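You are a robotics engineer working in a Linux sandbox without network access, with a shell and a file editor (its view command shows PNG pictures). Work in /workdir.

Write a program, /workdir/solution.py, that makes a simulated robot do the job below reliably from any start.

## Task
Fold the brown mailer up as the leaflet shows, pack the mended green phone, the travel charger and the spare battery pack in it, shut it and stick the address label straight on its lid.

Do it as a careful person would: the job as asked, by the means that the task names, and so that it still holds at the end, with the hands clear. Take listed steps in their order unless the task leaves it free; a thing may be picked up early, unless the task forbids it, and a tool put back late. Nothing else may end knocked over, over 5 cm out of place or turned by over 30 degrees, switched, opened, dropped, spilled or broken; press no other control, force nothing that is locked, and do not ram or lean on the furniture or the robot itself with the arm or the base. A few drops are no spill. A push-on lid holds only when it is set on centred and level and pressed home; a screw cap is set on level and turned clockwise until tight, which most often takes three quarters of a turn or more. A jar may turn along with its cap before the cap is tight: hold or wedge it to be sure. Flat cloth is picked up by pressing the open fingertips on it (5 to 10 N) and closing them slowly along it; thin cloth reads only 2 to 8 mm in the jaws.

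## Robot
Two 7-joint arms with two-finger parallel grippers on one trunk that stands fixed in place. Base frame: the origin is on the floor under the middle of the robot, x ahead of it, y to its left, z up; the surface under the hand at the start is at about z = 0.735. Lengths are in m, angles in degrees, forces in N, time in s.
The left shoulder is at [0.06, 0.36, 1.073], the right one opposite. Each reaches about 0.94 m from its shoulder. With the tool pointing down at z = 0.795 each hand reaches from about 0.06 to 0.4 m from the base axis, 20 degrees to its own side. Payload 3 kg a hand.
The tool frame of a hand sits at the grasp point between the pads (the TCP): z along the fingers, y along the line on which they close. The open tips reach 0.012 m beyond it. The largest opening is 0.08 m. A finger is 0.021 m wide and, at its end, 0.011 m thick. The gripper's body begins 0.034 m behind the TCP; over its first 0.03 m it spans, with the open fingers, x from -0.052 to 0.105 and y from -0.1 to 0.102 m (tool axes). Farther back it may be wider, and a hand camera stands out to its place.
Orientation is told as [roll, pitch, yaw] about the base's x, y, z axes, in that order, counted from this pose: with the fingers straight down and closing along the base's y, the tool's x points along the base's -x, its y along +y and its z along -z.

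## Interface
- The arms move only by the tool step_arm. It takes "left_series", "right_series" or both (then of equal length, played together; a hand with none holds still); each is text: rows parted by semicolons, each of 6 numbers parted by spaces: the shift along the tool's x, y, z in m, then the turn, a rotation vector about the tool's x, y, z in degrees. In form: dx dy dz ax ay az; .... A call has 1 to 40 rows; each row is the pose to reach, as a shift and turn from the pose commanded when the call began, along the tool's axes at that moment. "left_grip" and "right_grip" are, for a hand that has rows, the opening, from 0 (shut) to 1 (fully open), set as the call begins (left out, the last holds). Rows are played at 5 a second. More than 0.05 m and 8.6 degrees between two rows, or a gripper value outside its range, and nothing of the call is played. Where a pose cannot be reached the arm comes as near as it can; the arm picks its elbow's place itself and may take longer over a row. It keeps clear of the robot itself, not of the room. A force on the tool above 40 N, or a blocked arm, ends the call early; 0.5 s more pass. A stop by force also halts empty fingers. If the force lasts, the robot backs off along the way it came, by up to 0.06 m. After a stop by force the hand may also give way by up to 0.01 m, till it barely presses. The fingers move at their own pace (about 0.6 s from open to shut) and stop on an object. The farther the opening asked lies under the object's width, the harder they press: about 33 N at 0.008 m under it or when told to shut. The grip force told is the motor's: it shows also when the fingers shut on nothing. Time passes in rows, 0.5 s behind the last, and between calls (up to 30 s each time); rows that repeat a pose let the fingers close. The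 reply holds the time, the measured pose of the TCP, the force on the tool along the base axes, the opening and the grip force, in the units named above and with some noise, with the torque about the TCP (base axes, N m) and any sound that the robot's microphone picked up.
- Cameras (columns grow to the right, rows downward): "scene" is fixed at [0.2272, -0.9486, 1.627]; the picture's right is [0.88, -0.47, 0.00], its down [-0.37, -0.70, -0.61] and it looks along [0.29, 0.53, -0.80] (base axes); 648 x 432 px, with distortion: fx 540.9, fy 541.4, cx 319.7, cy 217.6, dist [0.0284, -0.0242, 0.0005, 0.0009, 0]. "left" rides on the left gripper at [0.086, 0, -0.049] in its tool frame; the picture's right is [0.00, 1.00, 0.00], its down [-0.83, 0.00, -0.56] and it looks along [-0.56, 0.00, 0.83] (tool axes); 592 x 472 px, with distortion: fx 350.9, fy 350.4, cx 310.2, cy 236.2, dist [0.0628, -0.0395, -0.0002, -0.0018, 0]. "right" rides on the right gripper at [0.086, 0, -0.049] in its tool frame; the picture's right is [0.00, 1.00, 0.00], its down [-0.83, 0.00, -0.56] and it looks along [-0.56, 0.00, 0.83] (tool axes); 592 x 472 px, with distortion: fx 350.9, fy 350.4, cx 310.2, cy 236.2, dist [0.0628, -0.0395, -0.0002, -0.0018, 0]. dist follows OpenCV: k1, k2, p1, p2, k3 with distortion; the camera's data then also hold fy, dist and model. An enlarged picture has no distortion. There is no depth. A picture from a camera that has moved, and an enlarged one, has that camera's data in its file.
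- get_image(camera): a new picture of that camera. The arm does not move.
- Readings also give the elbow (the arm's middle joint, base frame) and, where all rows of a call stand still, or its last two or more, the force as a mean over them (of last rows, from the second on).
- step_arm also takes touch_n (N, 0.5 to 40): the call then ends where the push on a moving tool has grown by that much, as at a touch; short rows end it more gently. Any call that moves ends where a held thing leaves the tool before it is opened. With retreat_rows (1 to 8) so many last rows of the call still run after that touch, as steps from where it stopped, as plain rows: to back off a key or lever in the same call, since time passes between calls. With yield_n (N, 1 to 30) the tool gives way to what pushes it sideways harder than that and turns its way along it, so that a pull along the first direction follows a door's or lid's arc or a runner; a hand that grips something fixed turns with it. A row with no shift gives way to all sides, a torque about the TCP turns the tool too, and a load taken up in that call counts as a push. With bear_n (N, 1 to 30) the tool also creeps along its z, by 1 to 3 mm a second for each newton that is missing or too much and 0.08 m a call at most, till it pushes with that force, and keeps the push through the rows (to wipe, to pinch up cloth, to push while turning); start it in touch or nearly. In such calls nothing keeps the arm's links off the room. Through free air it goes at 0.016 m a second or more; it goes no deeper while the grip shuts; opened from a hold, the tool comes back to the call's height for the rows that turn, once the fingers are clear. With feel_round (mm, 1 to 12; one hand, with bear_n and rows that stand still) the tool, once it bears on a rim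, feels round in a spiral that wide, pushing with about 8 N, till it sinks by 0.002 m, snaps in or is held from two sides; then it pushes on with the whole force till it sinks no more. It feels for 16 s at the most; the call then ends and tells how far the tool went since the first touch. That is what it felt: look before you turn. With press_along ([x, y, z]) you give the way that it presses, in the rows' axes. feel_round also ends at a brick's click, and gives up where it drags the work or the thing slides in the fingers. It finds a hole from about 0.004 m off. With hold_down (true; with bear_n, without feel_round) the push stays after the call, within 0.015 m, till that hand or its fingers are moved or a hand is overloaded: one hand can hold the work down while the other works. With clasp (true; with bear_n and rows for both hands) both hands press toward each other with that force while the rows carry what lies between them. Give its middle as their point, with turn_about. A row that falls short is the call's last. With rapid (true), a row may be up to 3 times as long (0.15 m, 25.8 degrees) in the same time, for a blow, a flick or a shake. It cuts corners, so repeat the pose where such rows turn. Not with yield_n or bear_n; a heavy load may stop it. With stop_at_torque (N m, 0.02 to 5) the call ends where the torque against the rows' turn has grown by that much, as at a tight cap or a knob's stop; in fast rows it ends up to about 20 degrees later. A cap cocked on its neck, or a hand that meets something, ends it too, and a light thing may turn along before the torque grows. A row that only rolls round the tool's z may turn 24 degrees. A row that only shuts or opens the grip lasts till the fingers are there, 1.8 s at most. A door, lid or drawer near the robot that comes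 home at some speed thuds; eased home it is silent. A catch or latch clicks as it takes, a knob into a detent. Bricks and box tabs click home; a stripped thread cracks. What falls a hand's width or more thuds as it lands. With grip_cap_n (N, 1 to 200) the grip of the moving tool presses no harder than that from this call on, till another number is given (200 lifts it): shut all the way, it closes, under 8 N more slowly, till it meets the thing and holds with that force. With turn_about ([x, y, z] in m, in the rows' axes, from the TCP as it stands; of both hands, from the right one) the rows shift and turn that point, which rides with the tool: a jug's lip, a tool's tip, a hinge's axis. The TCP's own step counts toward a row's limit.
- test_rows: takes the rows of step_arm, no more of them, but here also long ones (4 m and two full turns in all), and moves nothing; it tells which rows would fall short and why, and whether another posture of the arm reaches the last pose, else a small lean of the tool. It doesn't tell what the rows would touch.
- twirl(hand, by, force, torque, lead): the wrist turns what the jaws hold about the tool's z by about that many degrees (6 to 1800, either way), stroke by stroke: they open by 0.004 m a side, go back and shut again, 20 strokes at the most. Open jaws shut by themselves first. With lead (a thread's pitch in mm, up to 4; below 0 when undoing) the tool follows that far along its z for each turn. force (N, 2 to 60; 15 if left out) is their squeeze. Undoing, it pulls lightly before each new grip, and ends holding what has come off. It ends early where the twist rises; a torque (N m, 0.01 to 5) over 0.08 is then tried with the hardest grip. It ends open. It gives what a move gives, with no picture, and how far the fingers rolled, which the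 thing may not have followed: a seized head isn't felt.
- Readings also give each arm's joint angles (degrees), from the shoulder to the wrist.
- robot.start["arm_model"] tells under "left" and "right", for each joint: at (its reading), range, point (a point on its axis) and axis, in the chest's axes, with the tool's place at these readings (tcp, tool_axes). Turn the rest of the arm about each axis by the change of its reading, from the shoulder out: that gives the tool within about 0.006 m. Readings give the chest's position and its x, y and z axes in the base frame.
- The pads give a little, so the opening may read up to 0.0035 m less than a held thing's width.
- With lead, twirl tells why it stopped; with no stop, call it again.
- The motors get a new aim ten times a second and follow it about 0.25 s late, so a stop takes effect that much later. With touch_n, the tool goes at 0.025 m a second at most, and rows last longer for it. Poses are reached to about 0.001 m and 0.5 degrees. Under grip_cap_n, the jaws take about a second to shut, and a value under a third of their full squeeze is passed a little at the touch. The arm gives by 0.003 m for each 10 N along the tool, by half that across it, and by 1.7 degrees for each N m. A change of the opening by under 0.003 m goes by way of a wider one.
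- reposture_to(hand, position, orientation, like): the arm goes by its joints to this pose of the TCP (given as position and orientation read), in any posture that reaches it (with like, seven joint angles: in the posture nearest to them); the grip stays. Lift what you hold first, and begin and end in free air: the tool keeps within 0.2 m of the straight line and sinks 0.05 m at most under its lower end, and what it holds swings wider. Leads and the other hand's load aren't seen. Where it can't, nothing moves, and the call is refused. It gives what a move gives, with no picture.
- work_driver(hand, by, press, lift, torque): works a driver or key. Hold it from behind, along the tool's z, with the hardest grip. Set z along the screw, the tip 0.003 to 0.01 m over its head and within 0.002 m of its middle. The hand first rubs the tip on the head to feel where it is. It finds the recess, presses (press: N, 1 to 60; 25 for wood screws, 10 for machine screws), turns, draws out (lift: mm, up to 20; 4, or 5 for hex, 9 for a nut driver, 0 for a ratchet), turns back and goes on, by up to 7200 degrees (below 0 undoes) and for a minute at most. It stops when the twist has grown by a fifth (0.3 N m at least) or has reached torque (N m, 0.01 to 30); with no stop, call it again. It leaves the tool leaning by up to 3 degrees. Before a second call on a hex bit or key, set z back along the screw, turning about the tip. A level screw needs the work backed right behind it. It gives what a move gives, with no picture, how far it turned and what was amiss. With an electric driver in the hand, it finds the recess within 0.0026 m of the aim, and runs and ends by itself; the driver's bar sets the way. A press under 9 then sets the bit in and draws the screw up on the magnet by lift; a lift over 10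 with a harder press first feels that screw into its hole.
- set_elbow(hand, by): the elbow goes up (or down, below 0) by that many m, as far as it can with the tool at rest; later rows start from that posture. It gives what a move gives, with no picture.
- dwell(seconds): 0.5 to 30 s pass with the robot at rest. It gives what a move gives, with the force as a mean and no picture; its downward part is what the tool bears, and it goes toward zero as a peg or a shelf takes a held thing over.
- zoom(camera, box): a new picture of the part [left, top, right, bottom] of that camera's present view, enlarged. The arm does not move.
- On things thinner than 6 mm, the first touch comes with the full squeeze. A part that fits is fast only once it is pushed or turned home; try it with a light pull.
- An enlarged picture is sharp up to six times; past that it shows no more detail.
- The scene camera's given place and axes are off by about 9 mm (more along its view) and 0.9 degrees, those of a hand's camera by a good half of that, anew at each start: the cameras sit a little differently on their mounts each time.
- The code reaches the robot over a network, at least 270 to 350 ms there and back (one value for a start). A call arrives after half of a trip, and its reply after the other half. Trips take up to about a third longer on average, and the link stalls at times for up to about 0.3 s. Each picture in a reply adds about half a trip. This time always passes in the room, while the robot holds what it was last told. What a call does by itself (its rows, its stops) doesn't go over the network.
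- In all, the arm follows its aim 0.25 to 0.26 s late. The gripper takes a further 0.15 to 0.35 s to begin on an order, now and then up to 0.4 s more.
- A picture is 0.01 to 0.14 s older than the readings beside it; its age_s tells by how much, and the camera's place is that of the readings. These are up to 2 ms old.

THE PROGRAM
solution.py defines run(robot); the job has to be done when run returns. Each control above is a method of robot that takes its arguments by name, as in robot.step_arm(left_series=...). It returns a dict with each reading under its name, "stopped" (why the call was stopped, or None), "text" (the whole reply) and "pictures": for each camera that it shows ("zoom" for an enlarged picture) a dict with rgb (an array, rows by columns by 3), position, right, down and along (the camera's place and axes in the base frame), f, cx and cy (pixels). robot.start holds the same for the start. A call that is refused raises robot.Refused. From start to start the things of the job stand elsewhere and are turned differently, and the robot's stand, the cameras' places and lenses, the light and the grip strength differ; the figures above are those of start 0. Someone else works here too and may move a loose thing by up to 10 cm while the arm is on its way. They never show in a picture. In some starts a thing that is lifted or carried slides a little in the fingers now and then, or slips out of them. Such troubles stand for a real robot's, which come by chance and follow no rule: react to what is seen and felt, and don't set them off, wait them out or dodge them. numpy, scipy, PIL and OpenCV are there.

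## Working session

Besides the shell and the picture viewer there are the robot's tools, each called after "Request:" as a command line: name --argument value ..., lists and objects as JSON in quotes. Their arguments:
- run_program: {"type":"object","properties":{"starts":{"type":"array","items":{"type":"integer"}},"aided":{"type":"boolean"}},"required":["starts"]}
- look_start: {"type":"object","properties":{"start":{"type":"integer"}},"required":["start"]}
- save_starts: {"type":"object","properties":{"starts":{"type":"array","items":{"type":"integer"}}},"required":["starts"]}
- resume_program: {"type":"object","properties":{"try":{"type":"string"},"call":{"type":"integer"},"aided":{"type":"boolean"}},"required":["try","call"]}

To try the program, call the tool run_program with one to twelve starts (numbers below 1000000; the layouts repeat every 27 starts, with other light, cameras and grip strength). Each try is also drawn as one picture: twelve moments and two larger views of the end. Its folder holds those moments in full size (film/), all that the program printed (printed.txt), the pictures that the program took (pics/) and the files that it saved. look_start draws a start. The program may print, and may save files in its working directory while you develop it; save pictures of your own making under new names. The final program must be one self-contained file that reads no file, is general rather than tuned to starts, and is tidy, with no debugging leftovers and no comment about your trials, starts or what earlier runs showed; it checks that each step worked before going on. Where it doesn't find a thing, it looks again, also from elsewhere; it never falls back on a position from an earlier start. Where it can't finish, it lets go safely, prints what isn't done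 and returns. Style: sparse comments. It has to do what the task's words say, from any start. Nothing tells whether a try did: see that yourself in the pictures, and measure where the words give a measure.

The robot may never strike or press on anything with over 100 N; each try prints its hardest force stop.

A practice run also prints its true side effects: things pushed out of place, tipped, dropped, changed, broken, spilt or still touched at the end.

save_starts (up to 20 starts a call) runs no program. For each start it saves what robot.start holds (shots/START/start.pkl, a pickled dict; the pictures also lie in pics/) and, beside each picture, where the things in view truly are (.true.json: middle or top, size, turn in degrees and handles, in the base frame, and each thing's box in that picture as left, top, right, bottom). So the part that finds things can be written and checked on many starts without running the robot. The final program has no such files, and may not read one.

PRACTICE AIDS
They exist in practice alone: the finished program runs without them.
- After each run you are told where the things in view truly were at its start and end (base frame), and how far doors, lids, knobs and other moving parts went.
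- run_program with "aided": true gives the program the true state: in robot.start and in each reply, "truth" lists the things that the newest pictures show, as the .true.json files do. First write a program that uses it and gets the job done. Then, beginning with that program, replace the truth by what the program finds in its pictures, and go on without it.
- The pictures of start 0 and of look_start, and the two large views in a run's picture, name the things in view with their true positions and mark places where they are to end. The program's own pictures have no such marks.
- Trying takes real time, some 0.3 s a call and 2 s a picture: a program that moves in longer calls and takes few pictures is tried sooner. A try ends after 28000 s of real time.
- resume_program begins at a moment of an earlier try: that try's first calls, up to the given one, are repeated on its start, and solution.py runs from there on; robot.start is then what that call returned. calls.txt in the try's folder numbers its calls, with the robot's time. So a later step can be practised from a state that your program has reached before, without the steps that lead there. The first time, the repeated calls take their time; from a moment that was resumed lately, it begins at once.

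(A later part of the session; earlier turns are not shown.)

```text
truly, at the start (base frame, m): brown mailer middle [0.551, -0.479, 0.738], turned -28.0 degrees; mended green phone middle [0.701, -0.69, 0.743], turned 91.0 degrees; brown mailer inside top [0.553, -0.476, 0.74], turned -28.0 degrees; travel charger middle [0.444, -0.654, 0.745], turned -123.0 degrees; spare battery pack middle [0.57, -0.751, 0.743], turned 82.0 degrees; address label middle [0.588, 0.019, 0.81], turned -93.0 degrees; brown mailer left front ear middle [0.414, -0.498, 0.738], turned to -0.0 degrees (shut 90.0, open 0.0); brown mailer front wall middle [0.513, -0.551, 0.738], turned to 0.0 degrees (shut 90.0, open 0.0); brown mailer left outer wall middle [0.441, -0.421, 0.738], turned to -0.0 degrees (shut 90.0, open 0.0); brown mailer left wall top middle [0.411, -0.406, 0.738], turned to -0.0 degrees (shut 90.0, open 0.0); brown mailer left inner wall middle [0.382, -0.39, 0.738], turned to -0.0 degrees (shut 90.0, open 0.0); brown mailer left back ear middle [0.489, -0.355, 0.738], turned to 0.0 degrees (shut 90.0, open 0.0); brown mailer back wall middle [0.589, -0.406, 0.738], turned to -0.0 degrees (shut 90.0, open 0.0); label feeder middle [0.631, 0.017, 0.772], turned -93.0 degrees; brown mailer right front ear middle [0.613, -0.603, 0.738], turned to -0.0 degrees (shut 90.0, open 0.0); brown mailer right outer wall middle [0.661, -0.537, 0.738], turned to -0.0 degrees (shut 90.0, open 0.0)
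truly, at the end (base frame, m): brown mailer middle [0.502, -0.276, 0.738], turned -81.0 degrees; brown mailer inside top [0.506, -0.275, 0.74], turned -81.0 degrees; address label middle [0.506, -0.278, 0.799], turned -81.0 degrees; brown mailer lid middle [0.506, -0.275, 0.797], turned to 94.7 degrees (shut 90.0, open 0.0); brown mailer right wall top middle [0.517, -0.365, 0.799], turned to 91.2 degrees (shut 90.0, open 0.0); brown mailer left wall top middle [0.488, -0.187, 0.799], turned to 91.6 degrees (shut 90.0, open 0.0); brown mailer back wall middle [0.554, -0.268, 0.769], turned to 87.9 degrees (shut 90.0, open 0.0); brown mailer right lid wing middle [0.52, -0.357, 0.775], turned to 89.0 degrees (shut 90.0, open 0.0); brown mailer left lid wing middle [0.495, -0.199, 0.775], turned to 102.9 degrees (shut 90.0, open 0.0); brown mailer right back ear middle [0.546, -0.36, 0.768], turned to 89.4 degrees (shut 90.0, open 0.0); brown mailer right inner wall middle [0.516, -0.361, 0.77], turned to 88.1 degrees (shut 90.0, open 0.0); brown mailer tuck flap middle [0.456, -0.283, 0.768], turned to 84.4 degrees (shut 90.0, open 0.0); brown mailer front wall middle [0.449, -0.285, 0.769], turned to 84.7 degrees (shut 90.0, open 0.0); brown mailer left back ear middle [0.518, -0.182, 0.768], turned to 89.4 degrees (shut 90.0, open 0.0); brown mailer right outer wall middle [0.517, -0.368, 0.769], turned to 89.5 degrees (shut 90.0, open 0.0); brown mailer left inner wall middle [0.489, -0.191, 0.77], turned to 87.7 degrees (shut 90.0, open 0.0)
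truly, parts that move: brown mailer left front ear turns from 90 (shut) to 0 (open) degrees: -0 at the start, -9.9 to 157.2 on the way, 89.4 at the end; brown mailer front wall turns from 90 (shut) to 0 (open) degrees: 0 at the start, -0.2 to 148.5 on the way, 84.7 at the end; brown mailer left outer wall turns from 90 (shut) to 0 (open) degrees: -0 at the start, -0 to 90.5 on the way, 89.5 at the end; brown mailer left wall top turns from 90 (shut) to 0 (open) degrees: -0 at the start, -0 to 92.8 on the way, 91.6 at the end; brown mailer left inner wall turns from 90 (shut) to 0 (open) degrees: -0 at the start, -0.2 to 109.7 on the way, 87.7 at the end; brown mailer left back ear turns from 90 (shut) to 0 (open) degrees: 0 at the start, -27.1 to 150 on the way, 89.4 at the end; brown mailer back wall turns from 90 (shut) to 0 (open) degrees: -0 at the start, -0.1 to 148.3 on the way, 87.9 at the end; brown mailer right front ear turns from 90 (shut) to 0 (open) degrees: -0 at the start, -27.4 to 170.3 on the way, 89.4 at the end
While setting the charger aside: it has moved.
The mailer is folded, packed, shut and labelled.

start 24: the program ran to its end; ended at 1522 s after 644 calls; force stops 0; side effects: none; picture: runs/107_start24/film.png
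truly, at the start (base frame, m): brown mailer middle [0.545, -0.238, 0.738], turned 155.0 degrees; mended green phone middle [0.443, -0.704, 0.743], turned -164.0 degrees; brown mailer inside top [0.544, -0.241, 0.74], turned 155.0 degrees; travel charger middle [0.534, -0.699, 0.745], turned -93.0 degrees; spare battery pack middle [0.754, -0.621, 0.743], turned -85.0 degrees; address label middle [0.473, 0.015, 0.81], turned -90.0 degrees; label feeder middle [0.516, 0.015, 0.772], turned -90.0 degrees; brown mailer tuck flap middle [0.445, -0.455, 0.738], turned to -0.0 degrees (shut 90.0, open 0.0); brown mailer right front ear middle [0.477, -0.117, 0.738], turned to -0.0 degrees (shut 90.0, open 0.0); brown mailer lid middle [0.477, -0.385, 0.738], turned to -0.0 degrees (shut 90.0, open 0.0); brown mailer right lid wing middle [0.383, -0.342, 0.738], turned to 0.0 degrees (shut 90.0, open 0.0); brown mailer right outer wall middle [0.433, -0.186, 0.738], turned to -0.0 degrees (shut 90.0, open 0.0); brown mailer right wall top middle [0.402, -0.172, 0.738], turned to -0.0 degrees (shut 90.0, open 0.0); brown mailer front wall middle [0.579, -0.163, 0.738], turned to 0.0 degrees (shut 90.0, open 0.0); brown mailer right inner wall middle [0.372, -0.158, 0.738], turned to -0.0 degrees (shut 90.0, open 0.0); thumb nut middle [0.465, 0.155, 0.744], turned 90.0 degrees
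truly, at the end (base frame, m): brown mailer middle [0.512, -0.274, 0.738], turned -85.0 degrees; brown mailer inside top [0.516, -0.274, 0.74], turned -85.0 degrees; address label middle [0.513, -0.273, 0.799], turned -85.0 degrees; brown mailer lid middle [0.514, -0.274, 0.797], turned to 93.2 degrees (shut 90.0, open 0.0); brown mailer right wall top middle [0.52, -0.364, 0.8], turned to 87.3 degrees (shut 90.0, open 0.0); brown mailer left wall top middle [0.504, -0.184, 0.8], turned to 89.2 degrees (shut 90.0, open 0.0); brown mailer back wall middle [0.563, -0.27, 0.769], turned to 89.5 degrees (shut 90.0, open 0.0); brown mailer left lid wing middle [0.508, -0.197, 0.775], turned to 102.9 degrees (shut 90.0, open 0.0); brown mailer right lid wing middle [0.523, -0.356, 0.775], turned to 89.0 degrees (shut 90.0, open 0.0); brown mailer tuck flap middle [0.464, -0.279, 0.768], turned to 86.1 degrees (shut 90.0, open 0.0); brown mailer right inner wall middle [0.52, -0.36, 0.77], turned to 92.0 degrees (shut 90.0, open 0.0); brown mailer right back ear middle [0.549, -0.361, 0.768], turned to 89.4 degrees (shut 90.0, open 0.0); brown mailer left inner wall middle [0.504, -0.188, 0.77], turned to 90.1 degrees (shut 90.0, open 0.0); brown mailer left back ear middle [0.533, -0.182, 0.768], turned to 89.4 degrees (shut 90.0, open 0.0); brown mailer front wall middle [0.458, -0.279, 0.769], turned to 84.6 degrees (shut 90.0, open 0.0); brown mailer right outer wall middle [0.521, -0.367, 0.769], turned to 89.5 degrees (shut 90.0, open 0.0)
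truly, parts that move: brown mailer tuck flap turns from 90 (shut) to 0 (open) degrees: -0 at the start, -0 to 115.4 on the way, 86.1 at the end; brown mailer right front ear turns from 90 (shut) to 0 (open) degrees: -0 at the start, -28 to 169.9 on the way, 89.4 at the end; brown mailer lid turns from 90 (shut) to 0 (open) degrees: -0 at the start, -72.9 to 93.2 on the way, 93.2 at the end; brown mailer right lid wing turns from 90 (shut) to 0 (open) degrees: 0 at the start, -15.3 to 160.1 on the way, 89 at the end; brown mailer right outer wall turns from 90 (shut) to 0 (open) degrees: -0 at the start, -0.8 to 90.5 on the way, 89.5 at the end; brown mailer right wall top turns from 90 (shut) to 0 (open) degrees: -0 at the start, -1.2 to 91.9 on the way, 87.3 at the end; brown mailer front wall turns from 90 (shut) to 0 (open) degrees: 0 at the start, 0 to 148.8 on the way, 84.6 at the end; brown mailer right inner wall turns from 90 (shut) to 0 (open) degrees: -0 at the start, -0 to 109.1 on the way, 92 at the end
The mailer is folded, packed, shut and labelled.

start 25: the program ran to its end; ended at 1547 s after 652 calls; force stops 0; side effects: none; picture: runs/107_start25/film.png
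truly, at the start (base frame, m): brown mailer middle [0.623, -0.459, 0.739], turned -118.0 degrees; mended green phone middle [0.527, -0.655, 0.746], turned -22.0 degrees; brown mailer inside top [0.626, -0.46, 0.74], turned -118.0 degrees; travel charger middle [0.659, -0.699, 0.745], turned -123.0 degrees; spare battery pack middle [0.749, -0.672, 0.746], turned -77.0 degrees; address label middle [0.605, 0.016, 0.81], turned -86.0 degrees; label feeder middle [0.648, 0.019, 0.772], turned -86.0 degrees; thumb nut middle [0.615, 0.155, 0.744], turned 90.0 degrees; pressure plate middle [0.755, 0.17, 0.749], turned -90.0 degrees; thumb nut middle [0.615, 0.225, 0.744], turned 90.0 degrees; brown mailer right front ear middle [0.499, -0.52, 0.739], turned to -0.0 degrees (shut 90.0, open 0.0); brown mailer left inner wall middle [0.712, -0.29, 0.739], turned to -0.0 degrees (shut 90.0, open 0.0); brown mailer right inner wall middle [0.534, -0.627, 0.737], turned to -0.4 degrees (shut 90.0, open 0.0); brown mailer right wall top middle [0.549, -0.598, 0.738], turned to -0.7 degrees (shut 90.0, open 0.0); brown mailer left wall top middle [0.697, -0.319, 0.739], turned to -0.0 degrees (shut 90.0, open 0.0); brown mailer right outer wall middle [0.565, -0.568, 0.738], turned to -0.3 degrees (shut 90.0, open 0.0)
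truly, at the end (base frame, m): brown mailer middle [0.547, -0.275, 0.738], turned -89.0 degrees; brown mailer inside top [0.551, -0.275, 0.74], turned -89.0 degrees; address label middle [0.547, -0.277, 0.799], turned -89.0 degrees; brown mailer lid middle [0.549, -0.275, 0.797], turned to 93.0 degrees (shut 90.0, open 0.0); brown mailer left wall top middle [0.546, -0.185, 0.8], turned to 89.9 degrees (shut 90.0, open 0.0); brown mailer right wall top middle [0.548, -0.365, 0.8], turned to 88.6 degrees (shut 90.0, open 0.0); brown mailer back wall middle [0.599, -0.274, 0.769], turned to 89.6 degrees (shut 90.0, open 0.0); brown mailer left lid wing middle [0.549, -0.198, 0.775], turned to 102.9 degrees (shut 90.0, open 0.0); brown mailer right lid wing middle [0.551, -0.357, 0.775], turned to 89.0 degrees (shut 90.0, open 0.0); brown mailer tuck flap middle [0.499, -0.275, 0.768], turned to 86.2 degrees (shut 90.0, open 0.0); brown mailer left inner wall middle [0.546, -0.188, 0.77], turned to 89.4 degrees (shut 90.0, open 0.0); brown mailer left back ear middle [0.575, -0.184, 0.768], turned to 89.4 degrees (shut 90.0, open 0.0); brown mailer right inner wall middle [0.548, -0.361, 0.77], turned to 90.7 degrees (shut 90.0, open 0.0); brown mailer right back ear middle [0.577, -0.365, 0.768], turned to 89.4 degrees (shut 90.0, open 0.0); brown mailer front wall middle [0.493, -0.275, 0.769], turned to 84.6 degrees (shut 90.0, open 0.0); brown mailer left outer wall middle [0.546, -0.181, 0.769], turned to 89.5 degrees (shut 90.0, open 0.0)
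truly, parts that move: brown mailer right front ear turns from 90 (shut) to 0 (open) degrees: -0 at the start, -27.8 to 170.7 on the way, 89.4 at the end; brown mailer left inner wall turns from 90 (shut) to 0 (open) degrees: -0 at the start, -0 to 110.8 on the way, 89.4 at the end; brown mailer right inner wall turns from 90 (shut) to 0 (open) degrees: -0.4 at the start, -1.1 to 110.5 on the way, 90.7 at the end; brown mailer right wall top turns from 90 (shut) to 0 (open) degrees: -0.7 at the start, -1.2 to 94 on the way, 88.6 at the end; brown mailer left wall top turns from 90 (shut) to 0 (open) degrees: -0 at the start, -0 to 91.3 on the way, 89.9 at the end; brown mailer right outer wall turns from 90 (shut) to 0 (open) degrees: -0.3 at the start, -0.8 to 91 on the way, 89.5 at the end; brown mailer front wall turns from 90 (shut) to 0 (open) degrees: 0 at the start, 0 to 148.9 on the way, 84.6 at the end; brown mailer right back ear turns from 90 (shut) to 0 (open) degrees: -0 at the start, -33.6 to 157.8 on the way, 89.4 at the end
While packing the phone: it has moved.
The mailer is folded, packed, shut and labelled.

start 26: the program ran to its end; ended at 1802 s after 743 calls; force stops 1, the hardest at 45 N; side effects: none; picture: runs/107_start26/film.png
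truly, at the start (base frame, m): brown mailer middle [0.521, -0.472, 0.738], turned 26.0 degrees; mended green phone middle [0.618, -0.737, 0.743], turned -2.0 degrees; brown mailer inside top [0.519, -0.468, 0.74], turned 26.0 degrees; travel charger middle [0.363, -0.715, 0.745], turned 163.0 degrees; spare battery pack middle [0.701, -0.71, 0.743], turned 42.0 degrees; address label middle [0.473, -0.035, 0.81], turned -90.0 degrees; label feeder middle [0.516, -0.035, 0.772], turned -90.0 degrees; brown mailer left outer wall middle [0.409, -0.525, 0.738], turned to -0.0 degrees (shut 90.0, open 0.0); brown mailer left wall top middle [0.379, -0.54, 0.738], turned to -0.0 degrees (shut 90.0, open 0.0); brown mailer left back ear middle [0.385, -0.448, 0.738], turned to 0.0 degrees (shut 90.0, open 0.0); brown mailer left front ear middle [0.454, -0.593, 0.738], turned to -0.0 degrees (shut 90.0, open 0.0); brown mailer left inner wall middle [0.349, -0.554, 0.738], turned to -0.0 degrees (shut 90.0, open 0.0); brown mailer back wall middle [0.486, -0.398, 0.738], turned to -0.0 degrees (shut 90.0, open 0.0); brown mailer front wall middle [0.556, -0.546, 0.738], turned to 0.0 degrees (shut 90.0, open 0.0); thumb nut middle [0.465, 0.105, 0.744], turned 90.0 degrees; brown mailer tuck flap middle [0.418, -0.256, 0.738], turned to -0.0 degrees (shut 90.0, open 0.0)
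truly, at the end (base frame, m): brown mailer middle [0.509, -0.276, 0.738], turned -84.0 degrees; brown mailer inside top [0.513, -0.275, 0.74], turned -84.0 degrees; address label middle [0.512, -0.277, 0.799], turned -83.0 degrees; brown mailer lid middle [0.512, -0.275, 0.797], turned to 93.7 degrees (shut 90.0, open 0.0); brown mailer left wall top middle [0.499, -0.186, 0.799], turned to 91.3 degrees (shut 90.0, open 0.0); brown mailer right wall top middle [0.519, -0.365, 0.799], turned to 90.5 degrees (shut 90.0, open 0.0); brown mailer back wall middle [0.561, -0.27, 0.769], turned to 89.0 degrees (shut 90.0, open 0.0); brown mailer left lid wing middle [0.504, -0.199, 0.776], turned to 103.0 degrees (shut 90.0, open 0.0); brown mailer right lid wing middle [0.522, -0.357, 0.775], turned to 89.9 degrees (shut 90.0, open 0.0); brown mailer tuck flap middle [0.462, -0.281, 0.768], turned to 85.5 degrees (shut 90.0, open 0.0); brown mailer left back ear middle [0.528, -0.183, 0.768], turned to 89.4 degrees (shut 90.0, open 0.0); brown mailer right back ear middle [0.549, -0.362, 0.768], turned to 89.4 degrees (shut 90.0, open 0.0); brown mailer left inner wall middle [0.5, -0.19, 0.77], turned to 88.1 degrees (shut 90.0, open 0.0); brown mailer right inner wall middle [0.519, -0.362, 0.77], turned to 88.8 degrees (shut 90.0, open 0.0); brown mailer front wall middle [0.455, -0.282, 0.769], turned to 84.4 degrees (shut 90.0, open 0.0); brown mailer left outer wall middle [0.499, -0.183, 0.769], turned to 89.5 degrees (shut 90.0, open 0.0)
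truly, parts that move: brown mailer left outer wall turns from 90 (shut) to 0 (open) degrees: -0 at the start, -0.3 to 91.5 on the way, 89.5 at the end; brown mailer left wall top turns from 90 (shut) to 0 (open) degrees: -0 at the start, -0 to 92.5 on the way, 91.3 at the end; brown mailer left back ear turns from 90 (shut) to 0 (open) degrees: 0 at the start, -33.9 to 149.8 on the way, 89.4 at the end; brown mailer left front ear turns from 90 (shut) to 0 (open) degrees: -0 at the start, -9.7 to 157.5 on the way, 89.4 at the end; brown mailer left inner wall turns from 90 (shut) to 0 (open) degrees: -0 at the start, -0 to 110.9 on the way, 88.1 at the end; brown mailer back wall turns from 90 (shut) to 0 (open) degrees: -0 at the start, -1 to 150.2 on the way, 89 at the end; brown mailer front wall turns from 90 (shut) to 0 (open) degrees: 0 at the start, 0 to 148.4 on the way, 84.4 at the end; brown mailer tuck flap turns from 90 (shut) to 0 (open) degrees: -0 at the start, -1.3 to 113.5 on the way, 85.5 at the end
While packing the phone: it has moved.
The mailer is folded, packed, shut and labelled.
```

```bash
cd /workdir; ls; cmp solution.py final/sol.py && echo same; ls runs | tail -30; ls runs/107_start22; cat runs/107_start22/printed.txt
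```

```text
__pycache__
data
dev
dry.py
dry2.py
final
g.sh
h.sh
l.sh
l2.sh
m.py
mk.sh
pics
runs
shots
solution.py
start0
tmp
same
101_start7
102_start4
103_start31
103_start33
103_start34
103_start36
103_start38
103_start39
103_start40
103_start41
103_start42
103_start44
103_start45
103_start46
104_start38
105_start31
106_start20
106_start21
107_start22
107_start23
107_start24
107_start25
107_start26
107_start54
107_start55
107_start56
107_start57
107_start59
107_start62
107_start64
calls.txt
film
film.png
pics
printed.txt
solution.py
While raising the front wall: the mailer would not slide.
While raising the front wall: the mailer would not slide.
While raising the front wall: the mailer would not slide.
While raising the front wall: the mailer would not slide.
Stopped: raising the front wall did not work.
Not done: raising the front wall, raising the back wall, folding the left ears in, locking the left wall, folding the right ears in, locking the right wall, bending the lid back, packing the battery, packing the charger, packing the phone, shutting the lid, sticking the label on.
```

View /workdir/runs/107_start22/film.png

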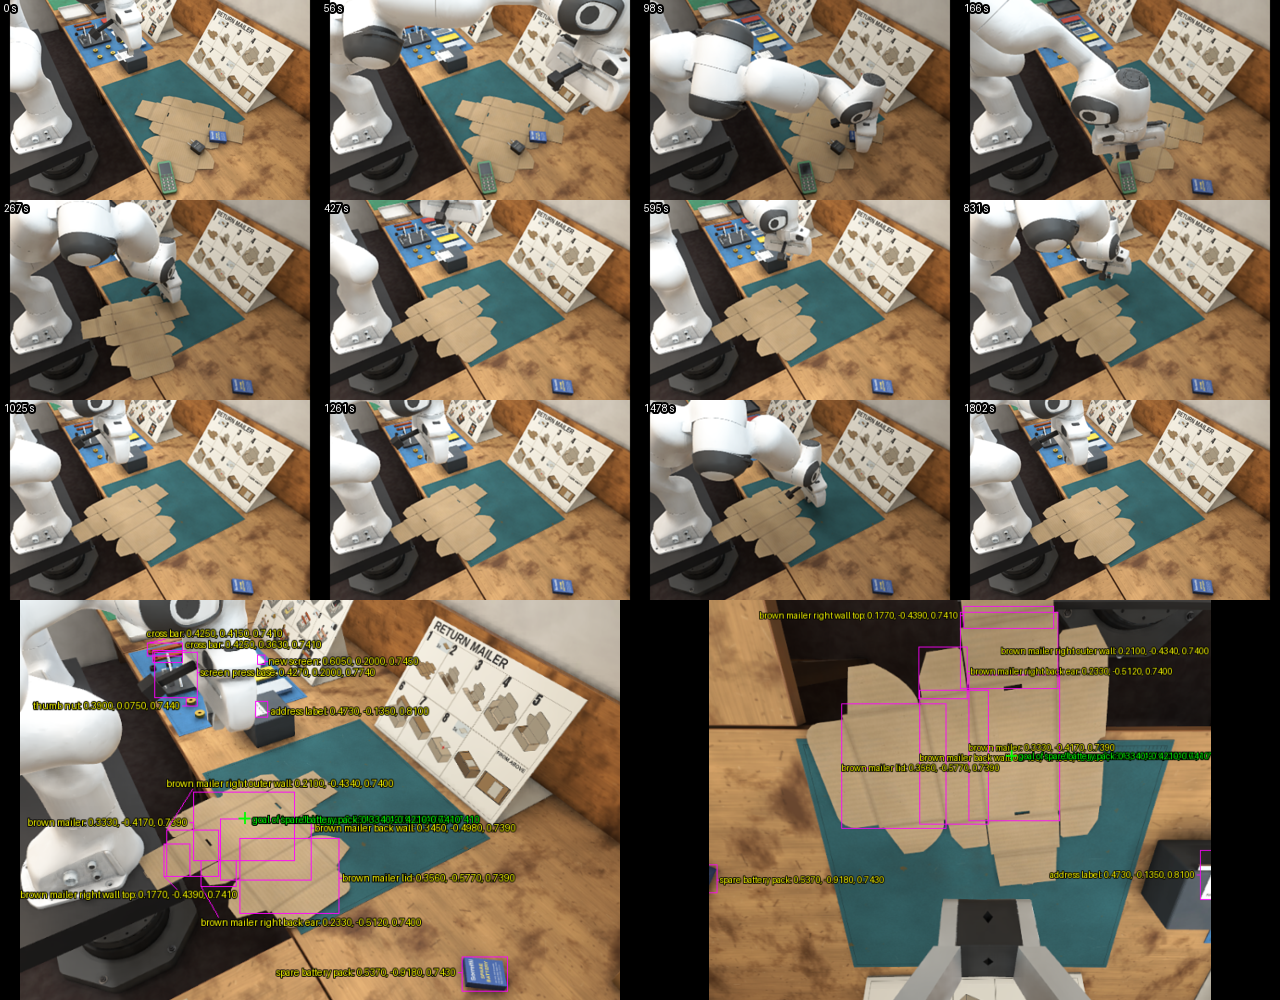

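```bash
cd /workdir; wc -l solution.py; grep -n "^def \|^class \|^    def " solution.py
```

```text
2170 solution.py
23:class Trouble(Exception):
27:class GiveUp(Exception):
31:def vec(*p):
35:def sin(a):
39:def cos(a):
43:def norm(v):
47:def unit(v):
52:def turn_of(a):
56:def phasor(a):
60:def flat(p):
64:def heading(a):
68:def span(a, b, step):
72:def grid(centre, half, step):
77:def rot(axis, deg):
81:def Rz(d):
85:def rotvec(R):
89:def axes_of(o):
93:def rpy_of(R):
97:def frame(z, x):
104:def between(a, b, step=40, ang=8):
112:def box_distance(q, lo, hi):
129:def cross_matrix(a):
133:class Chain:
136:    def __init__(self, model, chest):
147:    def fk(self, q):
160:    def ik(self, p, R, q, n=40, out=None):
185:    def balls(self, q):
200:def gap(a, b):
205:def shadow(chain, q, width):
215:def lean(toward, tilt, camera=None):
220:def drop(R, width=0):
225:def against(P, n, R, width=0):
231:def view(P, toward, off, far):
237:class Bot:
240:    def __init__(self, robot, room):
252:    def pose(self, hand):
256:    def force(self, hand):
259:    def width(self, hand):
262:    def joints(self, hand):
265:    def sync(self, hand):
269:    def posture(self, hand, path):
293:    def swing(self, hand, p, R, q):
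307:    def fly(self, hand, path):
330:    def rows(self, hand, poses):
334:    def send(self, hand, path, grip, **kw):
369:    def via(self, hand, poses, grip=None, step=40, ang=8, hold=0, soft=False, loose=False, **kw):
391:    def go(self, hand, p, R=None, **kw):
394:    def shift(self, hand, d, **kw):
397:    def exact(self, hand, p, R):
407:    def touch(self, hand, d, force=2, step=1):
410:    def bear(self, hand, force=30, shift=0):
420:def blank_panels():
452:def panel_frames(angles):
466:def family(*names):
475:def placed(state):
483:def chart():
508:def ear_pose(side, stroke, angle, width=0):
534:class Shot:
537:    def __init__(self, camera, pic, balls):
551:    def pose(self, state):
556:    def project(self, P, state):
561:    def inside(self, uv, margin=6):
564:    def sees(self, P, state):
573:    def sample(self, uv):
576:    def top_view(self, G, state):
582:def warmth(rgb):
588:def first_hit(C, P, Rs, ts):
598:class Edges:
601:    def __init__(self, shot, state, skip=()):
631:    def shifts(self, state, frames):
636:    def evidence(self, t):
647:def refine(shots, state, loose, reach=(8, 4, 2, 1), skip=()):
677:def support(shots, state):
685:def search(shots, state, reach, turn, step, skip=()):
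707:def merit(shots, state, window=2):
712:def scan(shots, state, name, lo, hi):
720:def apart(a, b):
724:def fit_mailer(shots, box, unknown):
755:def coloured(kind, rgb, state):
772:def disc(d):
776:def outlines(mask, close, thin):
783:def thing_mask(shot, state, kind, G):
793:def spot(shot, state, kind, centre, half):
821:def find_mat(shots, state):
851:def pushed(point, normal, far):
859:def plan_push(start, goal, blank_room, finger_room):
899:class Hands:
902:    def __init__(self, robot):
914:    def believe(self, box):
918:    def angle(self, *panels):
921:    def room(self, balls):
932:    def to_base(self, p, R):
935:    def at(self, hand):
938:    def aim(self, hand):
941:    def force(self, hand):
944:    def via(self, hand, poses, **kw):
947:    def go(self, hand, p, R=None, **kw):
950:    def shift(self, hand, d, **kw):
953:    def touch(self, hand, d, *a):
956:    def rise(self, hand):
961:    def fly(self, hand, p, R, *ahead, grip=None):
967:    def creep(self, hand, poses, **kw):
972:    def level(self, hand, z, tol=0.5):
980:    def hold(self, hand, p, R, grip=70):
991:    def let_go(self, hand, up=15):
998:    def unbrace(self):
1004:    def park_left(self):
1010:    def park_right(self):
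1014:    def retreat(self):
1030:class Watch(Hands):
1033:    def snap(self, camera='right'):
1039:    def look(self, P, headings, off, far):
1054:    def survey(self):
1076:    def match_arms(self):
1095:    def measure(self, shots, unknown):
1101:    def inspect(self, **unknown):
1117:    def check(self):
1120:    def confirm(self):
1127:    def glance(self):
1135:    def on_bench(self, x, y):
1139:    def seen(self, shot, kind, P, half=260):
1144:    def still_there(self, kind):
1157:    def find(self, kind):
1173:    def find_things(self):
1181:    def find_label(self):
1190:    def packed(self, kind):
1197:    def labelled(self):
1207:class Fold(Watch):
1210:    def pry(self, hand, hinge, out, length, R, angle, pushes):
1250:    def crease(self, hand, pose, side, goal):
1265:    def fold_front_wall(self):
1297:    def fold_back_wall(self):
1323:    def swing_back_wall(self):
1357:    def turn_box(self, goal, yaw):
1392:    def bend_ears(self, side):
1428:    def square_up(self, side):
1441:    def roll_side_wall(self, side, lies_flat):
1492:    def lock(self, side):
1521:    def bend_lid_back(self):
1534:    def push_phone(self):
1544:    def lid_frame(self, tilt):
1548:    def fork(self, side, tilt, angle, back=0):
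1555:    def straddle(self, side, tilt, u, v):
1561:    def fold_wings(self):
1593:    def release_wing(self, hand, side, tilt):
1597:    def corner(self, tilt, deep, cam, x=25):
1603:    def shut_lid(self):
1637:    def push_box(self, far):
1649:    def take_label(self, place, yaw):
1667:    def label_pose(self, k, up=0):
1673:    def lay_label(self):
1701:    def press_label(self):
1710:class Job(Fold):
1713:    def surface(self, p, reach):
1719:    def blank_gap(self, p):
1724:    def finger_gap(self, kind, p, R, width):
1735:    def carry_thing(self, kind, path, width, bare):
1778:    def clear_line(self):
1782:    def in_the_way(self, kind):
1789:    def free_place(self, kind):
1802:    def set_aside(self, kind):
1826:    def clear_bench(self):
1849:    def station(self, name):
1864:    def stands_at(self, name, slack=1):
1868:    def push_blank(self):
1935:    def align(self):
1948:    def bring(self, name):
1958:    def brace(self, side):
1972:    def prepare(self):
1981:    def raise_front(self):
1994:    def raise_back(self):
2001:    def fold_ears(self, side):
2010:    def ears_in(self, side):
2014:    def raise_side(self, side):
2030:    def open_lid(self):
2037:    def drag_clear(self, kind):
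2064:    def pack(self, kind):
2091:    def close_lid(self):
2107:    def stick_label(self):
2121:    def achieve(self, what, act, done):
2136:    def steps(self):
2153:def run(robot):
```

```bash
cd /workdir; head -c 2500 runs/107_start22/calls.txt; echo; wc -l runs/107_start22/calls.txt; ls runs/107_start22/pics | head -100; ls runs/107_start22/film
```

```text
1 5.8 s reposture_to
2 10.6 s reposture_to
3 11.9 s dwell
4 12.3 s get_image
5 24.9 s reposture_to
6 26.4 s dwell
7 26.7 s get_image
8 30.0 s reposture_to
9 31.5 s dwell
10 31.9 s get_image
11 35.5 s reposture_to
12 36.9 s dwell
13 37.3 s get_image
14 43.0 s reposture_to
15 44.3 s dwell
16 44.8 s get_image
17 50.2 s reposture_to
18 51.6 s dwell
19 52.0 s get_image
20 55.6 s reposture_to
21 57.0 s dwell
22 57.3 s get_image
23 60.0 s reposture_to
24 61.3 s dwell
25 61.6 s get_image
26 64.8 s reposture_to
27 66.1 s dwell
28 66.5 s get_image
29 70.3 s reposture_to
30 71.7 s dwell
31 72.1 s get_image
32 75.7 s reposture_to
33 77.1 s dwell
34 77.5 s get_image
35 81.2 s reposture_to
36 82.5 s dwell
37 83.1 s get_image
38 91.9 s reposture_to
39 93.8 s step_arm
40 95.2 s dwell
41 95.6 s get_image
42 98.3 s step_arm
43 100.8 s step_arm
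44 102.2 s step_arm
45 106.3 s step_arm
46 107.5 s step_arm
47 109.8 s step_arm
48 111.6 s step_arm
49 113.8 s step_arm
50 115.5 s step_arm
51 117.0 s step_arm
52 119.8 s reposture_to
53 121.2 s dwell
54 121.6 s get_image
55 128.7 s reposture_to
56 130.6 s step_arm
57 132.0 s dwell
58 132.4 s get_image
59 135.0 s step_arm
60 137.5 s step_arm
61 139.0 s step_arm
62 143.1 s step_arm
63 144.4 s step_arm
64 146.6 s step_arm
65 148.7 s step_arm
66 150.7 s step_arm
67 152.2 s step_arm
68 153.5 s step_arm
69 157.0 s reposture_to
70 158.3 s dwell
71 158.7 s get_image
72 165.6 s reposture_to
73 167.4 s step_arm
74 168.8 s dwell
75 169.2 s get_image
76 171.8 s step_arm
77 174.4 s step_arm
78 175.9 s step_arm
79 181.2 s step_arm
80 182.4 s step_arm
81 184.8 s step_arm
82 186.4 s step_arm
83 188.4 s step_arm
84 190.0 s step_arm
85 191.2 s step_arm
86 194.5 s reposture_to
87 195.8 s dwell
88 196.2 s get_image
89 202.3 s reposture_to
90 204.5 s step_arm
91 206.6 s step_arm
92 208.2 s step_arm
93 210.9 s step_arm
94 212.4 s step_arm
95 213.9 s step_arm
96 215.4 s step_arm
97 218.1 s step_arm
98 219.6 s step_arm
99 221.7 s step_arm
100 222.7 s step_arm
101 223.9 s step_arm
102 225.4 s step_arm
103 229.1 s reposture_to
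104 230.4 s dwell
105 230.8 s get_image
106 237.6 s reposture_to
107 239.7 s step_arm
108 241.6 s step_arm
109 243.1 s step_arm
110 244.6 s step_arm
111 247.3 s step_arm
112 248.9 s step_arm
113 251.6 s step_arm
114 254.3 s step_arm
115 255.9 s step_arm
116 257.4 s step_arm
117 260.1 s step_arm
118 261.6 s step_arm
119 263.1 s step_arm
120 264.6 s step_arm
121 266.6 s step_arm
122 267.7 s step_arm
123 268.8 s step_arm
124 270.3 s step_a
753 runs/107_start22/calls.txt
000_left.json
000_left.png
000_right.json
000_right.png
000_scene.json
000_scene.png
006_right.json
006_right.png
010_right.json
010_right.png
014_right.json
014_right.png
018_right.json
018_right.png
022_right.json
022_right.png
026_right.json
026_right.png
030_right.json
030_right.png
034_right.json
034_right.png
037_right.json
037_right.png
041_right.json
041_right.png
045_right.json
045_right.png
049_right.json
049_right.png
054_right.json
054_right.png
071_right.json
071_right.png
076_right.json
076_right.png
092_right.json
092_right.png
097_right.json
097_right.png
112_right.json
112_right.png
132_right.json
132_right.png
157_right.json
157_right.png
178_right.json
178_right.png
190_right.json
190_right.png
201_right.json
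201_right.png
214_right.json
214_right.png
231_right.json
231_right.png
242_right.json
242_right.png
253_right.json
253_right.png
268_right.json
268_right.png
279_right.json
279_right.png
295_right.json
295_right.png
308_right.json
308_right.png
322_right.json
322_right.png
326_right.json
326_right.png
336_right.json
336_right.png
348_right.json
348_right.png
359_right.json
359_right.png
371_right.json
371_right.png
384_right.json
384_right.png
396_right.json
396_right.png
408_right.json
408_right.png
420_right.json
420_right.png
431_right.json
431_right.png
442_right.json
442_right.png
453_right.json
453_right.png
464_right.json
464_right.png
474_right.json
474_right.png
486_right.json
486_right.png
00_0s.png
01_56s.png
02_98s.png
03_166s.png
04_267s.png
05_427s.png
06_595s.png
07_831s.png
08_1025s.png
09_1261s.png
10_1478s.png
11_1802s.png
```

```bash
cd /workdir; sed -n 1,22p solution.py; sed -n 112,420p solution.py
```

```text
"""Folds the mailer up, packs the phone, the charger and the battery in it, shuts it and labels it.

Lengths are in mm, angles in degrees and forces in N. A pose is a pair (position, matrix of the tool's axes).
The mailer's frame has its origin in the middle of its base, x toward its right wall and y toward its lid.
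"""
import itertools
from functools import partial

import cv2
import numpy as np
from scipy.spatial.transform import Rotation as Rot


# ---- Geometry

TOOL_DOWN = np.diag([-1.0, 1.0, -1.0])
X, Y, UP = np.eye(3)
TABLE, MAT, CARD, FEEDER_TOP = 735.0, 737.0, 738.5, 810.3  # heights
HANDS = 'left', 'right'
OTHER = dict(left='right', right='left')


def box_distance(q, lo, hi):
    """The distances of points from a block; below 0 inside it."""
    d = np.maximum(np.array(lo) - q, q - np.array(hi))
    return np.linalg.norm(np.maximum(d, 0), axis=1) + np.minimum(d.max(1), 0)


# ---- The arms

TIP, FINGER = 12, 11  # a finger's reach beyond the TCP, and its thickness
CAMERA = vec(86, 0, -49)
SHOULDER = 60 - 360j  # the right one; places on the bench are at times complex numbers
HAND_BALLS = np.array([(0, y, -52, 19) for y in np.linspace(-84, 84, 9)]
                      + [(0, y * 0.93, -78, 26 if abs(y) > 50 else 32) for y in np.linspace(-84, 84, 9)]
                      + [(0, 0, -115, 46), (0, 0, -140, 46), (0, 0, -170, 46), (0, -62, -120, 28), (0, 62, -120, 28),
                         (92, 0, -58, 22), (68, 0, -75, 12), (48, 0, -90, 12), (-40, 0, -52, 22), (-40, 0, -66, 22)])


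def cross_matrix(a):
    return np.array([[0, -a[2], a[1]], [a[2], 0, -a[0]], [-a[1], a[0], 0]])


class Chain:
    """One arm's kinematics."""

    def __init__(self, model, chest):
        self.at = np.array(model['at'])
        self.limits = np.array(model['range'], float)
        self.limits[3, 1] -= 8
        self.points = (np.array(model['point']) + chest) * 1000
        self.axes = np.array([unit(a) for a in model['axis']])
        self.tcp = (np.array(model['tcp']) + chest) * 1000
        self.tool = np.array(model['tool_axes']).T
        self.K = [cross_matrix(a) for a in self.axes]
        self.KK = [k @ k for k in self.K]

    def fk(self, q):
        """The tool's pose, and a point and the axis of each joint."""
        R = np.eye(3)
        t = np.zeros(3)
        P = np.empty((7, 3))
        A = np.empty((7, 3))
        for i, d in enumerate(np.radians(q - self.at)):
            P[i] = R @ self.points[i] + t
            A[i] = R @ self.axes[i]
            R = R @ (np.eye(3) + np.sin(d) * self.K[i] + (1 - np.cos(d)) * self.KK[i])
            t = P[i] - R @ self.points[i]
        return R @ self.tcp + t, R @ self.tool, P, A

    def ik(self, p, R, q, n=40, out=None):
        """Joint angles near q for a pose, with the elbow swung outward by out, and by how much they miss it."""
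        q = np.array(q, float)
        lo = self.limits[:, 0] + 2
        hi = self.limits[:, 1] - 2
        for _ in range(n):
            at, axes, P, A = self.fk(q)
            e = np.r_[p - at, 300 * np.radians(rotvec(R @ axes.T))]
            J = np.vstack([np.cross(A, at - P).T, 300 * A.T])
            if out is not None:
                side = unit(np.cross(UP, P[4] - P[0])) * np.sign(P[0, 1])
                e = np.r_[e, 0.3 * (sin(out) * norm(np.cross(unit(P[4] - P[0]), P[3] - P[0])) - side @ (P[3] - P[0]))]
                J = np.vstack([J, 0.3 * np.r_[np.cross(A[:3], P[3] - P[:3]) @ side, 0, 0, 0, 0]])
            if norm(e) < 0.2:
                break
            d = J.T @ np.linalg.solve(J @ J.T + 100 * np.eye(len(e)), e)
            stuck = (q <= lo) & (d < 0) | (q >= hi) & (d > 0)
            if stuck.any():
                J[:, stuck] = 0
                d = J.T @ np.linalg.solve(J @ J.T + 100 * np.eye(len(e)), e)
            d = np.degrees(d)
            d *= 15 / max(15, np.abs(d).max())
            q = np.clip(q + d, lo, hi)
        return q, norm(e[:6])

    def balls(self, q):
        """Balls (x, y, z, radius) that cover the hand and the forearm."""
        p, R, P, A = self.fk(q)
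        wrist = P[5]
        z = R[:, 2]
        flange = p - z * 207
        links = [(wrist, 55), (flange, 50), (flange - z * 35, 50), ((wrist + flange) / 2, 50)]
        up = -A[4] if A[4] @ (wrist - P[3]) > 0 else A[4]
        side = -A[5] * np.sign(P[0, 1])
        links += [(wrist + side * 75, 55), (wrist + side * 82 + up * 70, 42), (wrist + side * 68 + up * 140, 42),
                  (wrist - side * 15, 52)]
        links += [(wrist + up * d, 60) for d in (200, 260, 320)] + [(P[3] + A[3] * d, 62) for d in (-60, 0, 60)]
        return np.vstack([np.c_[p + HAND_BALLS[:, :3] @ R.T, HAND_BALLS[:, 3]], [np.r_[a, r] for a, r in links]])


def gap(a, b):
    """The least distance between two sets of balls."""
    return (np.linalg.norm(a[:, None, :3] - b[None, :, :3], axis=2) - a[:, None, 3] - b[None, :, 3]).min()


def shadow(chain, q, width):
    """Balls that cover all that an arm can hide from a camera."""
    p, R, P, _ = chain.fk(q)
    fingers = np.array([(0, g * (width / 2 + y), z, r) for g in (-1, 1)
                        for y, z, r in ((6, 4, 11), (9, -8, 13), (16, -22, 15), (20, -34, 16))])
    upper = [np.r_[P[1] + (P[3] - P[1]) * k, 75] for k in (0, 0.25, 0.5, 0.75)]
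    upper += [np.r_[P[1] - UP * d, 85] for d in (100, 200, 300)]
    return np.vstack([chain.balls(q), np.c_[p + fingers[:, :3] @ R.T, fingers[:, 3]], upper])


def lean(toward, tilt, camera=None):
    """Tool axes with the wrist leaning toward a heading, and the camera toward the same or another one."""
    return rot(heading(toward + 90), tilt) @ frame(-UP, x=heading(toward if camera is None else camera))


def drop(R, width=0):
    """How far the fingers reach below the TCP."""
    return TIP * -R[2, 2] + 9 * abs(R[2, 0]) + (width / 2 + 10) * abs(R[2, 1])


def against(P, n, R, width=0):
    """The TCP at which a fingertip touches the point P of a face whose outward normal is n."""
    q = np.tanh(6 * R.T @ n)
    return P - R @ [-9 * q[0], -(width / 2 + 10) * q[1], TIP]


def view(P, toward, off, far):
    """The pose that has the camera look at P from a heading, off degrees from the vertical."""
    R = lean(toward + 180, 26 - off, toward)
    return P + far * (heading(toward) * sin(off) + UP * cos(off)) - R @ CAMERA, R


class Bot:
    """Moves the hands through poses in the base frame."""

    def __init__(self, robot, room):
        self.robot = robot
        self.room = room
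        self.last = robot.start
        self.clicks = 0
        self.holder = None  # the hand that holds the mailer down
        self.stale = set()  # hands whose aim was taken under load, after a stop
        self.offset = {hand: np.zeros(3) for hand in HANDS}
        self.aim = {hand: self.pose(hand) for hand in HANDS}
        self.chain = {hand: Chain(robot.start['arm_model'][hand], np.array(robot.start['chest position']))
                      for hand in HANDS}

    def pose(self, hand):
        return (np.array(self.last[hand + '_position']) * 1000 - self.offset[hand],
                axes_of(self.last[hand + '_orientation']))

    def force(self, hand):
        return np.array(self.last.get(hand + '_mean force', self.last[hand + '_force']))

    def width(self, hand):
        return self.last[hand + '_gripper_width'] * 1000

    def joints(self, hand):
        return np.array(self.last[hand + '_joint angles'])

    def sync(self, hand):
        """Takes the measured pose as the one aimed at."""
        self.aim[hand] = self.pose(hand)

    def posture(self, hand, path):
        """Joint angles at the first pose from which the arm follows the path with the most room."""
        chain = self.chain[hand]
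        found = []
        now = self.joints(hand)
        other = self.chain[OTHER[hand]].balls(self.joints(OTHER[hand]))
        fine = [pose for a, b in zip(path, path[1:]) for pose in between(a, b, 60, 15)]
        for q7 in (-45, -150, 60):
            q0 = np.array([42, 12, 0, 110, 0, 58, q7] if hand == 'left' else [-10, 10, 0, 120, 0, 50, q7], float)
            for pose in between(chain.fk(q0)[:2], path[0], 80, 25):
                q0 = chain.ik(*pose, q0, n=5, out=20)[0]
            for out in (20, 0, 40):
                q = chain.ik(*path[0], chain.ik(*path[0], q0, n=15, out=out)[0])[0]
                if any(norm(q - f[1]) < 8 for f in found):
                    continue
                score = 99
                moved = q
                for pose in [path[0]] + fine:
                    moved, miss = chain.ik(*pose, moved, n=10)
                    room = np.minimum(moved - chain.limits[:, 0], chain.limits[:, 1] - moved).min()
                    score = min(score, min(room, 20) - 10 * max(0, miss - 0.5), gap(chain.balls(moved), other) - 35)
                found.append((score - 0.004 * np.abs(q - now).sum() - max(0, abs(q[4]) - 110) / 6, q))
        return sorted(found, key=lambda f: -f[0])

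    def swing(self, hand, p, R, q):
        """Goes to a pose by the joints; False if the robot refuses."""
        try:
            self.last = self.robot.reposture_to(hand=hand, position=[float(v) / 1000 for v in p + self.offset[hand]],
                                                orientation=[float(v) for v in rpy_of(R)], like=[float(v) for v in q])
        except self.robot.Refused:
            return False
        self.aim[hand] = np.array(p, float), R
        self.stale.discard(hand)
        if self.last['stopped']:
            self.sync(hand)
            raise Trouble(self.last['stopped'])
        return True

    def fly(self, hand, path):
        """Goes to the first pose of the path in the best posture for it; over the top where the direct way is tight."""
        p, R = path[0]
        chain = self.chain[hand]
        found = [q for score, q in self.posture(hand, path) if score > -25][:3]
        if not found:
            raise Trouble('out of reach')
        for q in found:
            room = [self.room(chain.balls(v)) for v in np.linspace(self.joints(hand), q, 12)]
            if min(room) > min(25, room[0] - 3, room[-1] - 3) and self.swing(hand, p, R, q):
                return

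            def above(p):
                return vec(*p[:2] + np.clip(vec(480, -300 if hand == 'right' else 50) - p[:2], -90, 90),
                           max(p[2], 1100))

            self.go(hand, above(self.aim[hand][0]), soft=True)
            if self.swing(hand, above(p), R, chain.ik(above(p), R, q)[0]):
                if not self.swing(hand, p, R, q):
                    self.go(hand, p, R)
                return
        self.go(hand, p, R)

    def rows(self, hand, poses):
        p0, R0 = self.aim[hand]
        return ';'.join(' '.join('%.5f' % v for v in np.r_[R0.T @ (p - p0) / 1000, rotvec(R0.T @ R)]) for p, R in poses)

    def send(self, hand, path, grip, **kw):
        """Plays the poses; returns why that ended early ('touch' for a touch that was asked for), or ''."""
        for i in range(0, len(path), 40):
            part = path[i:i + 40]
            start = self.aim[hand]
            kw[hand + '_series'] = self.rows(hand, part)
            opening = {hand + '_grip': min(1, grip / 80)} if i == 0 and grip is not None else {}
            try:
                self.last = self.robot.step_arm(**kw, **opening)
            except self.robot.Refused as why:
                self.sync(hand)
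                raise Trouble(str(why)) from why
            text = self.last['text']
            p = self.pose(hand)[0]
            goal = self.aim[hand] = part[-1]
            self.clicks += any('heard' in line and 'click' in line for line in text.splitlines())
            if self.last['stopped'] and 'as much as was asked' in text:
                fine = [q for u, w in zip([start] + part, part) for q in between(u, w, 0.1, 0.2)]
                self.aim[hand] = min(fine + [start], key=lambda q: norm(q[0] - p))
                return 'touch'
            if self.last['stopped']:
                self.sync(hand)
                self.stale.add(hand)
                return self.last['stopped']
            if 'out of reach' in text:
                self.sync(hand)
                return 'out of reach'
            if hand in self.stale and norm(self.force(hand)) < 2 and norm(goal[0] - start[0]) > 30:
                self.sync(hand)
                self.stale.discard(hand)
            elif 'bear_n' in kw:
                d = start[1] @ kw['press_along']
                self.aim[hand] = goal[0] + d * (d @ (p - goal[0])), goal[1]
        return ''

    def via(self, hand, poses, grip=None, step=40, ang=8, hold=0, soft=False, loose=False, **kw):
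        """Moves through the poses and rests for hold rows. With soft, a stop is returned instead of raised;
        with loose, card that slides out of the fingers doesn't end the move."""
        path = []
        for p, R in poses:
            path += between(path[-1] if path else self.aim[hand], (np.array(p, float), R), step, ang)
        path += path[-1:] * hold
        for attempt in range(12):
            why = self.send(hand, path, grip, **kw)
            if self.holder == OTHER[hand] and '(%s hand)' % self.holder in why and attempt < 2:
                self.sync(self.holder)
                self.bear(self.holder)
            elif not (loose and 'held thing left' in why):
                break
            i = int(np.argmin([norm(p - self.pose(hand)[0]) for p, R in path]))
            path = between(self.aim[hand], path[i]) + path[i + 1:]
            if grip is not None and abs(grip - self.width(hand)) < 3.5:
                grip = None
        if why not in ('', 'touch') and not soft:
            raise Trouble(why)
        return why

    def go(self, hand, p, R=None, **kw):
        return self.via(hand, [(p, self.aim[hand][1] if R is None else R)], **kw)

    def shift(self, hand, d, **kw):
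        return self.go(hand, self.aim[hand][0] + d, **kw)

    def exact(self, hand, p, R):
        """Goes to a pose and takes up the arm's own error."""
        self.go(hand, p, R, hold=1)
        for _ in range(2):
            if norm(self.pose(hand)[0] - p) < 0.6:
                break
            self.sync(hand)
            self.go(hand, p, R, hold=1)
        self.sync(hand)

    def touch(self, hand, d, force=2, step=1):
        return self.shift(hand, d, touch_n=force, step=step, soft=True)

    def bear(self, hand, force=30, shift=0):
        """Presses straight down, and keeps pressing while the other hand works."""
        self.shift(hand, shift, step=0.7, hold=4, bear_n=force, hold_down=True,
                   press_along=(-UP @ self.aim[hand][1]).tolist())
        self.holder = hand


# ---- The mailer


def blank_panels():
```

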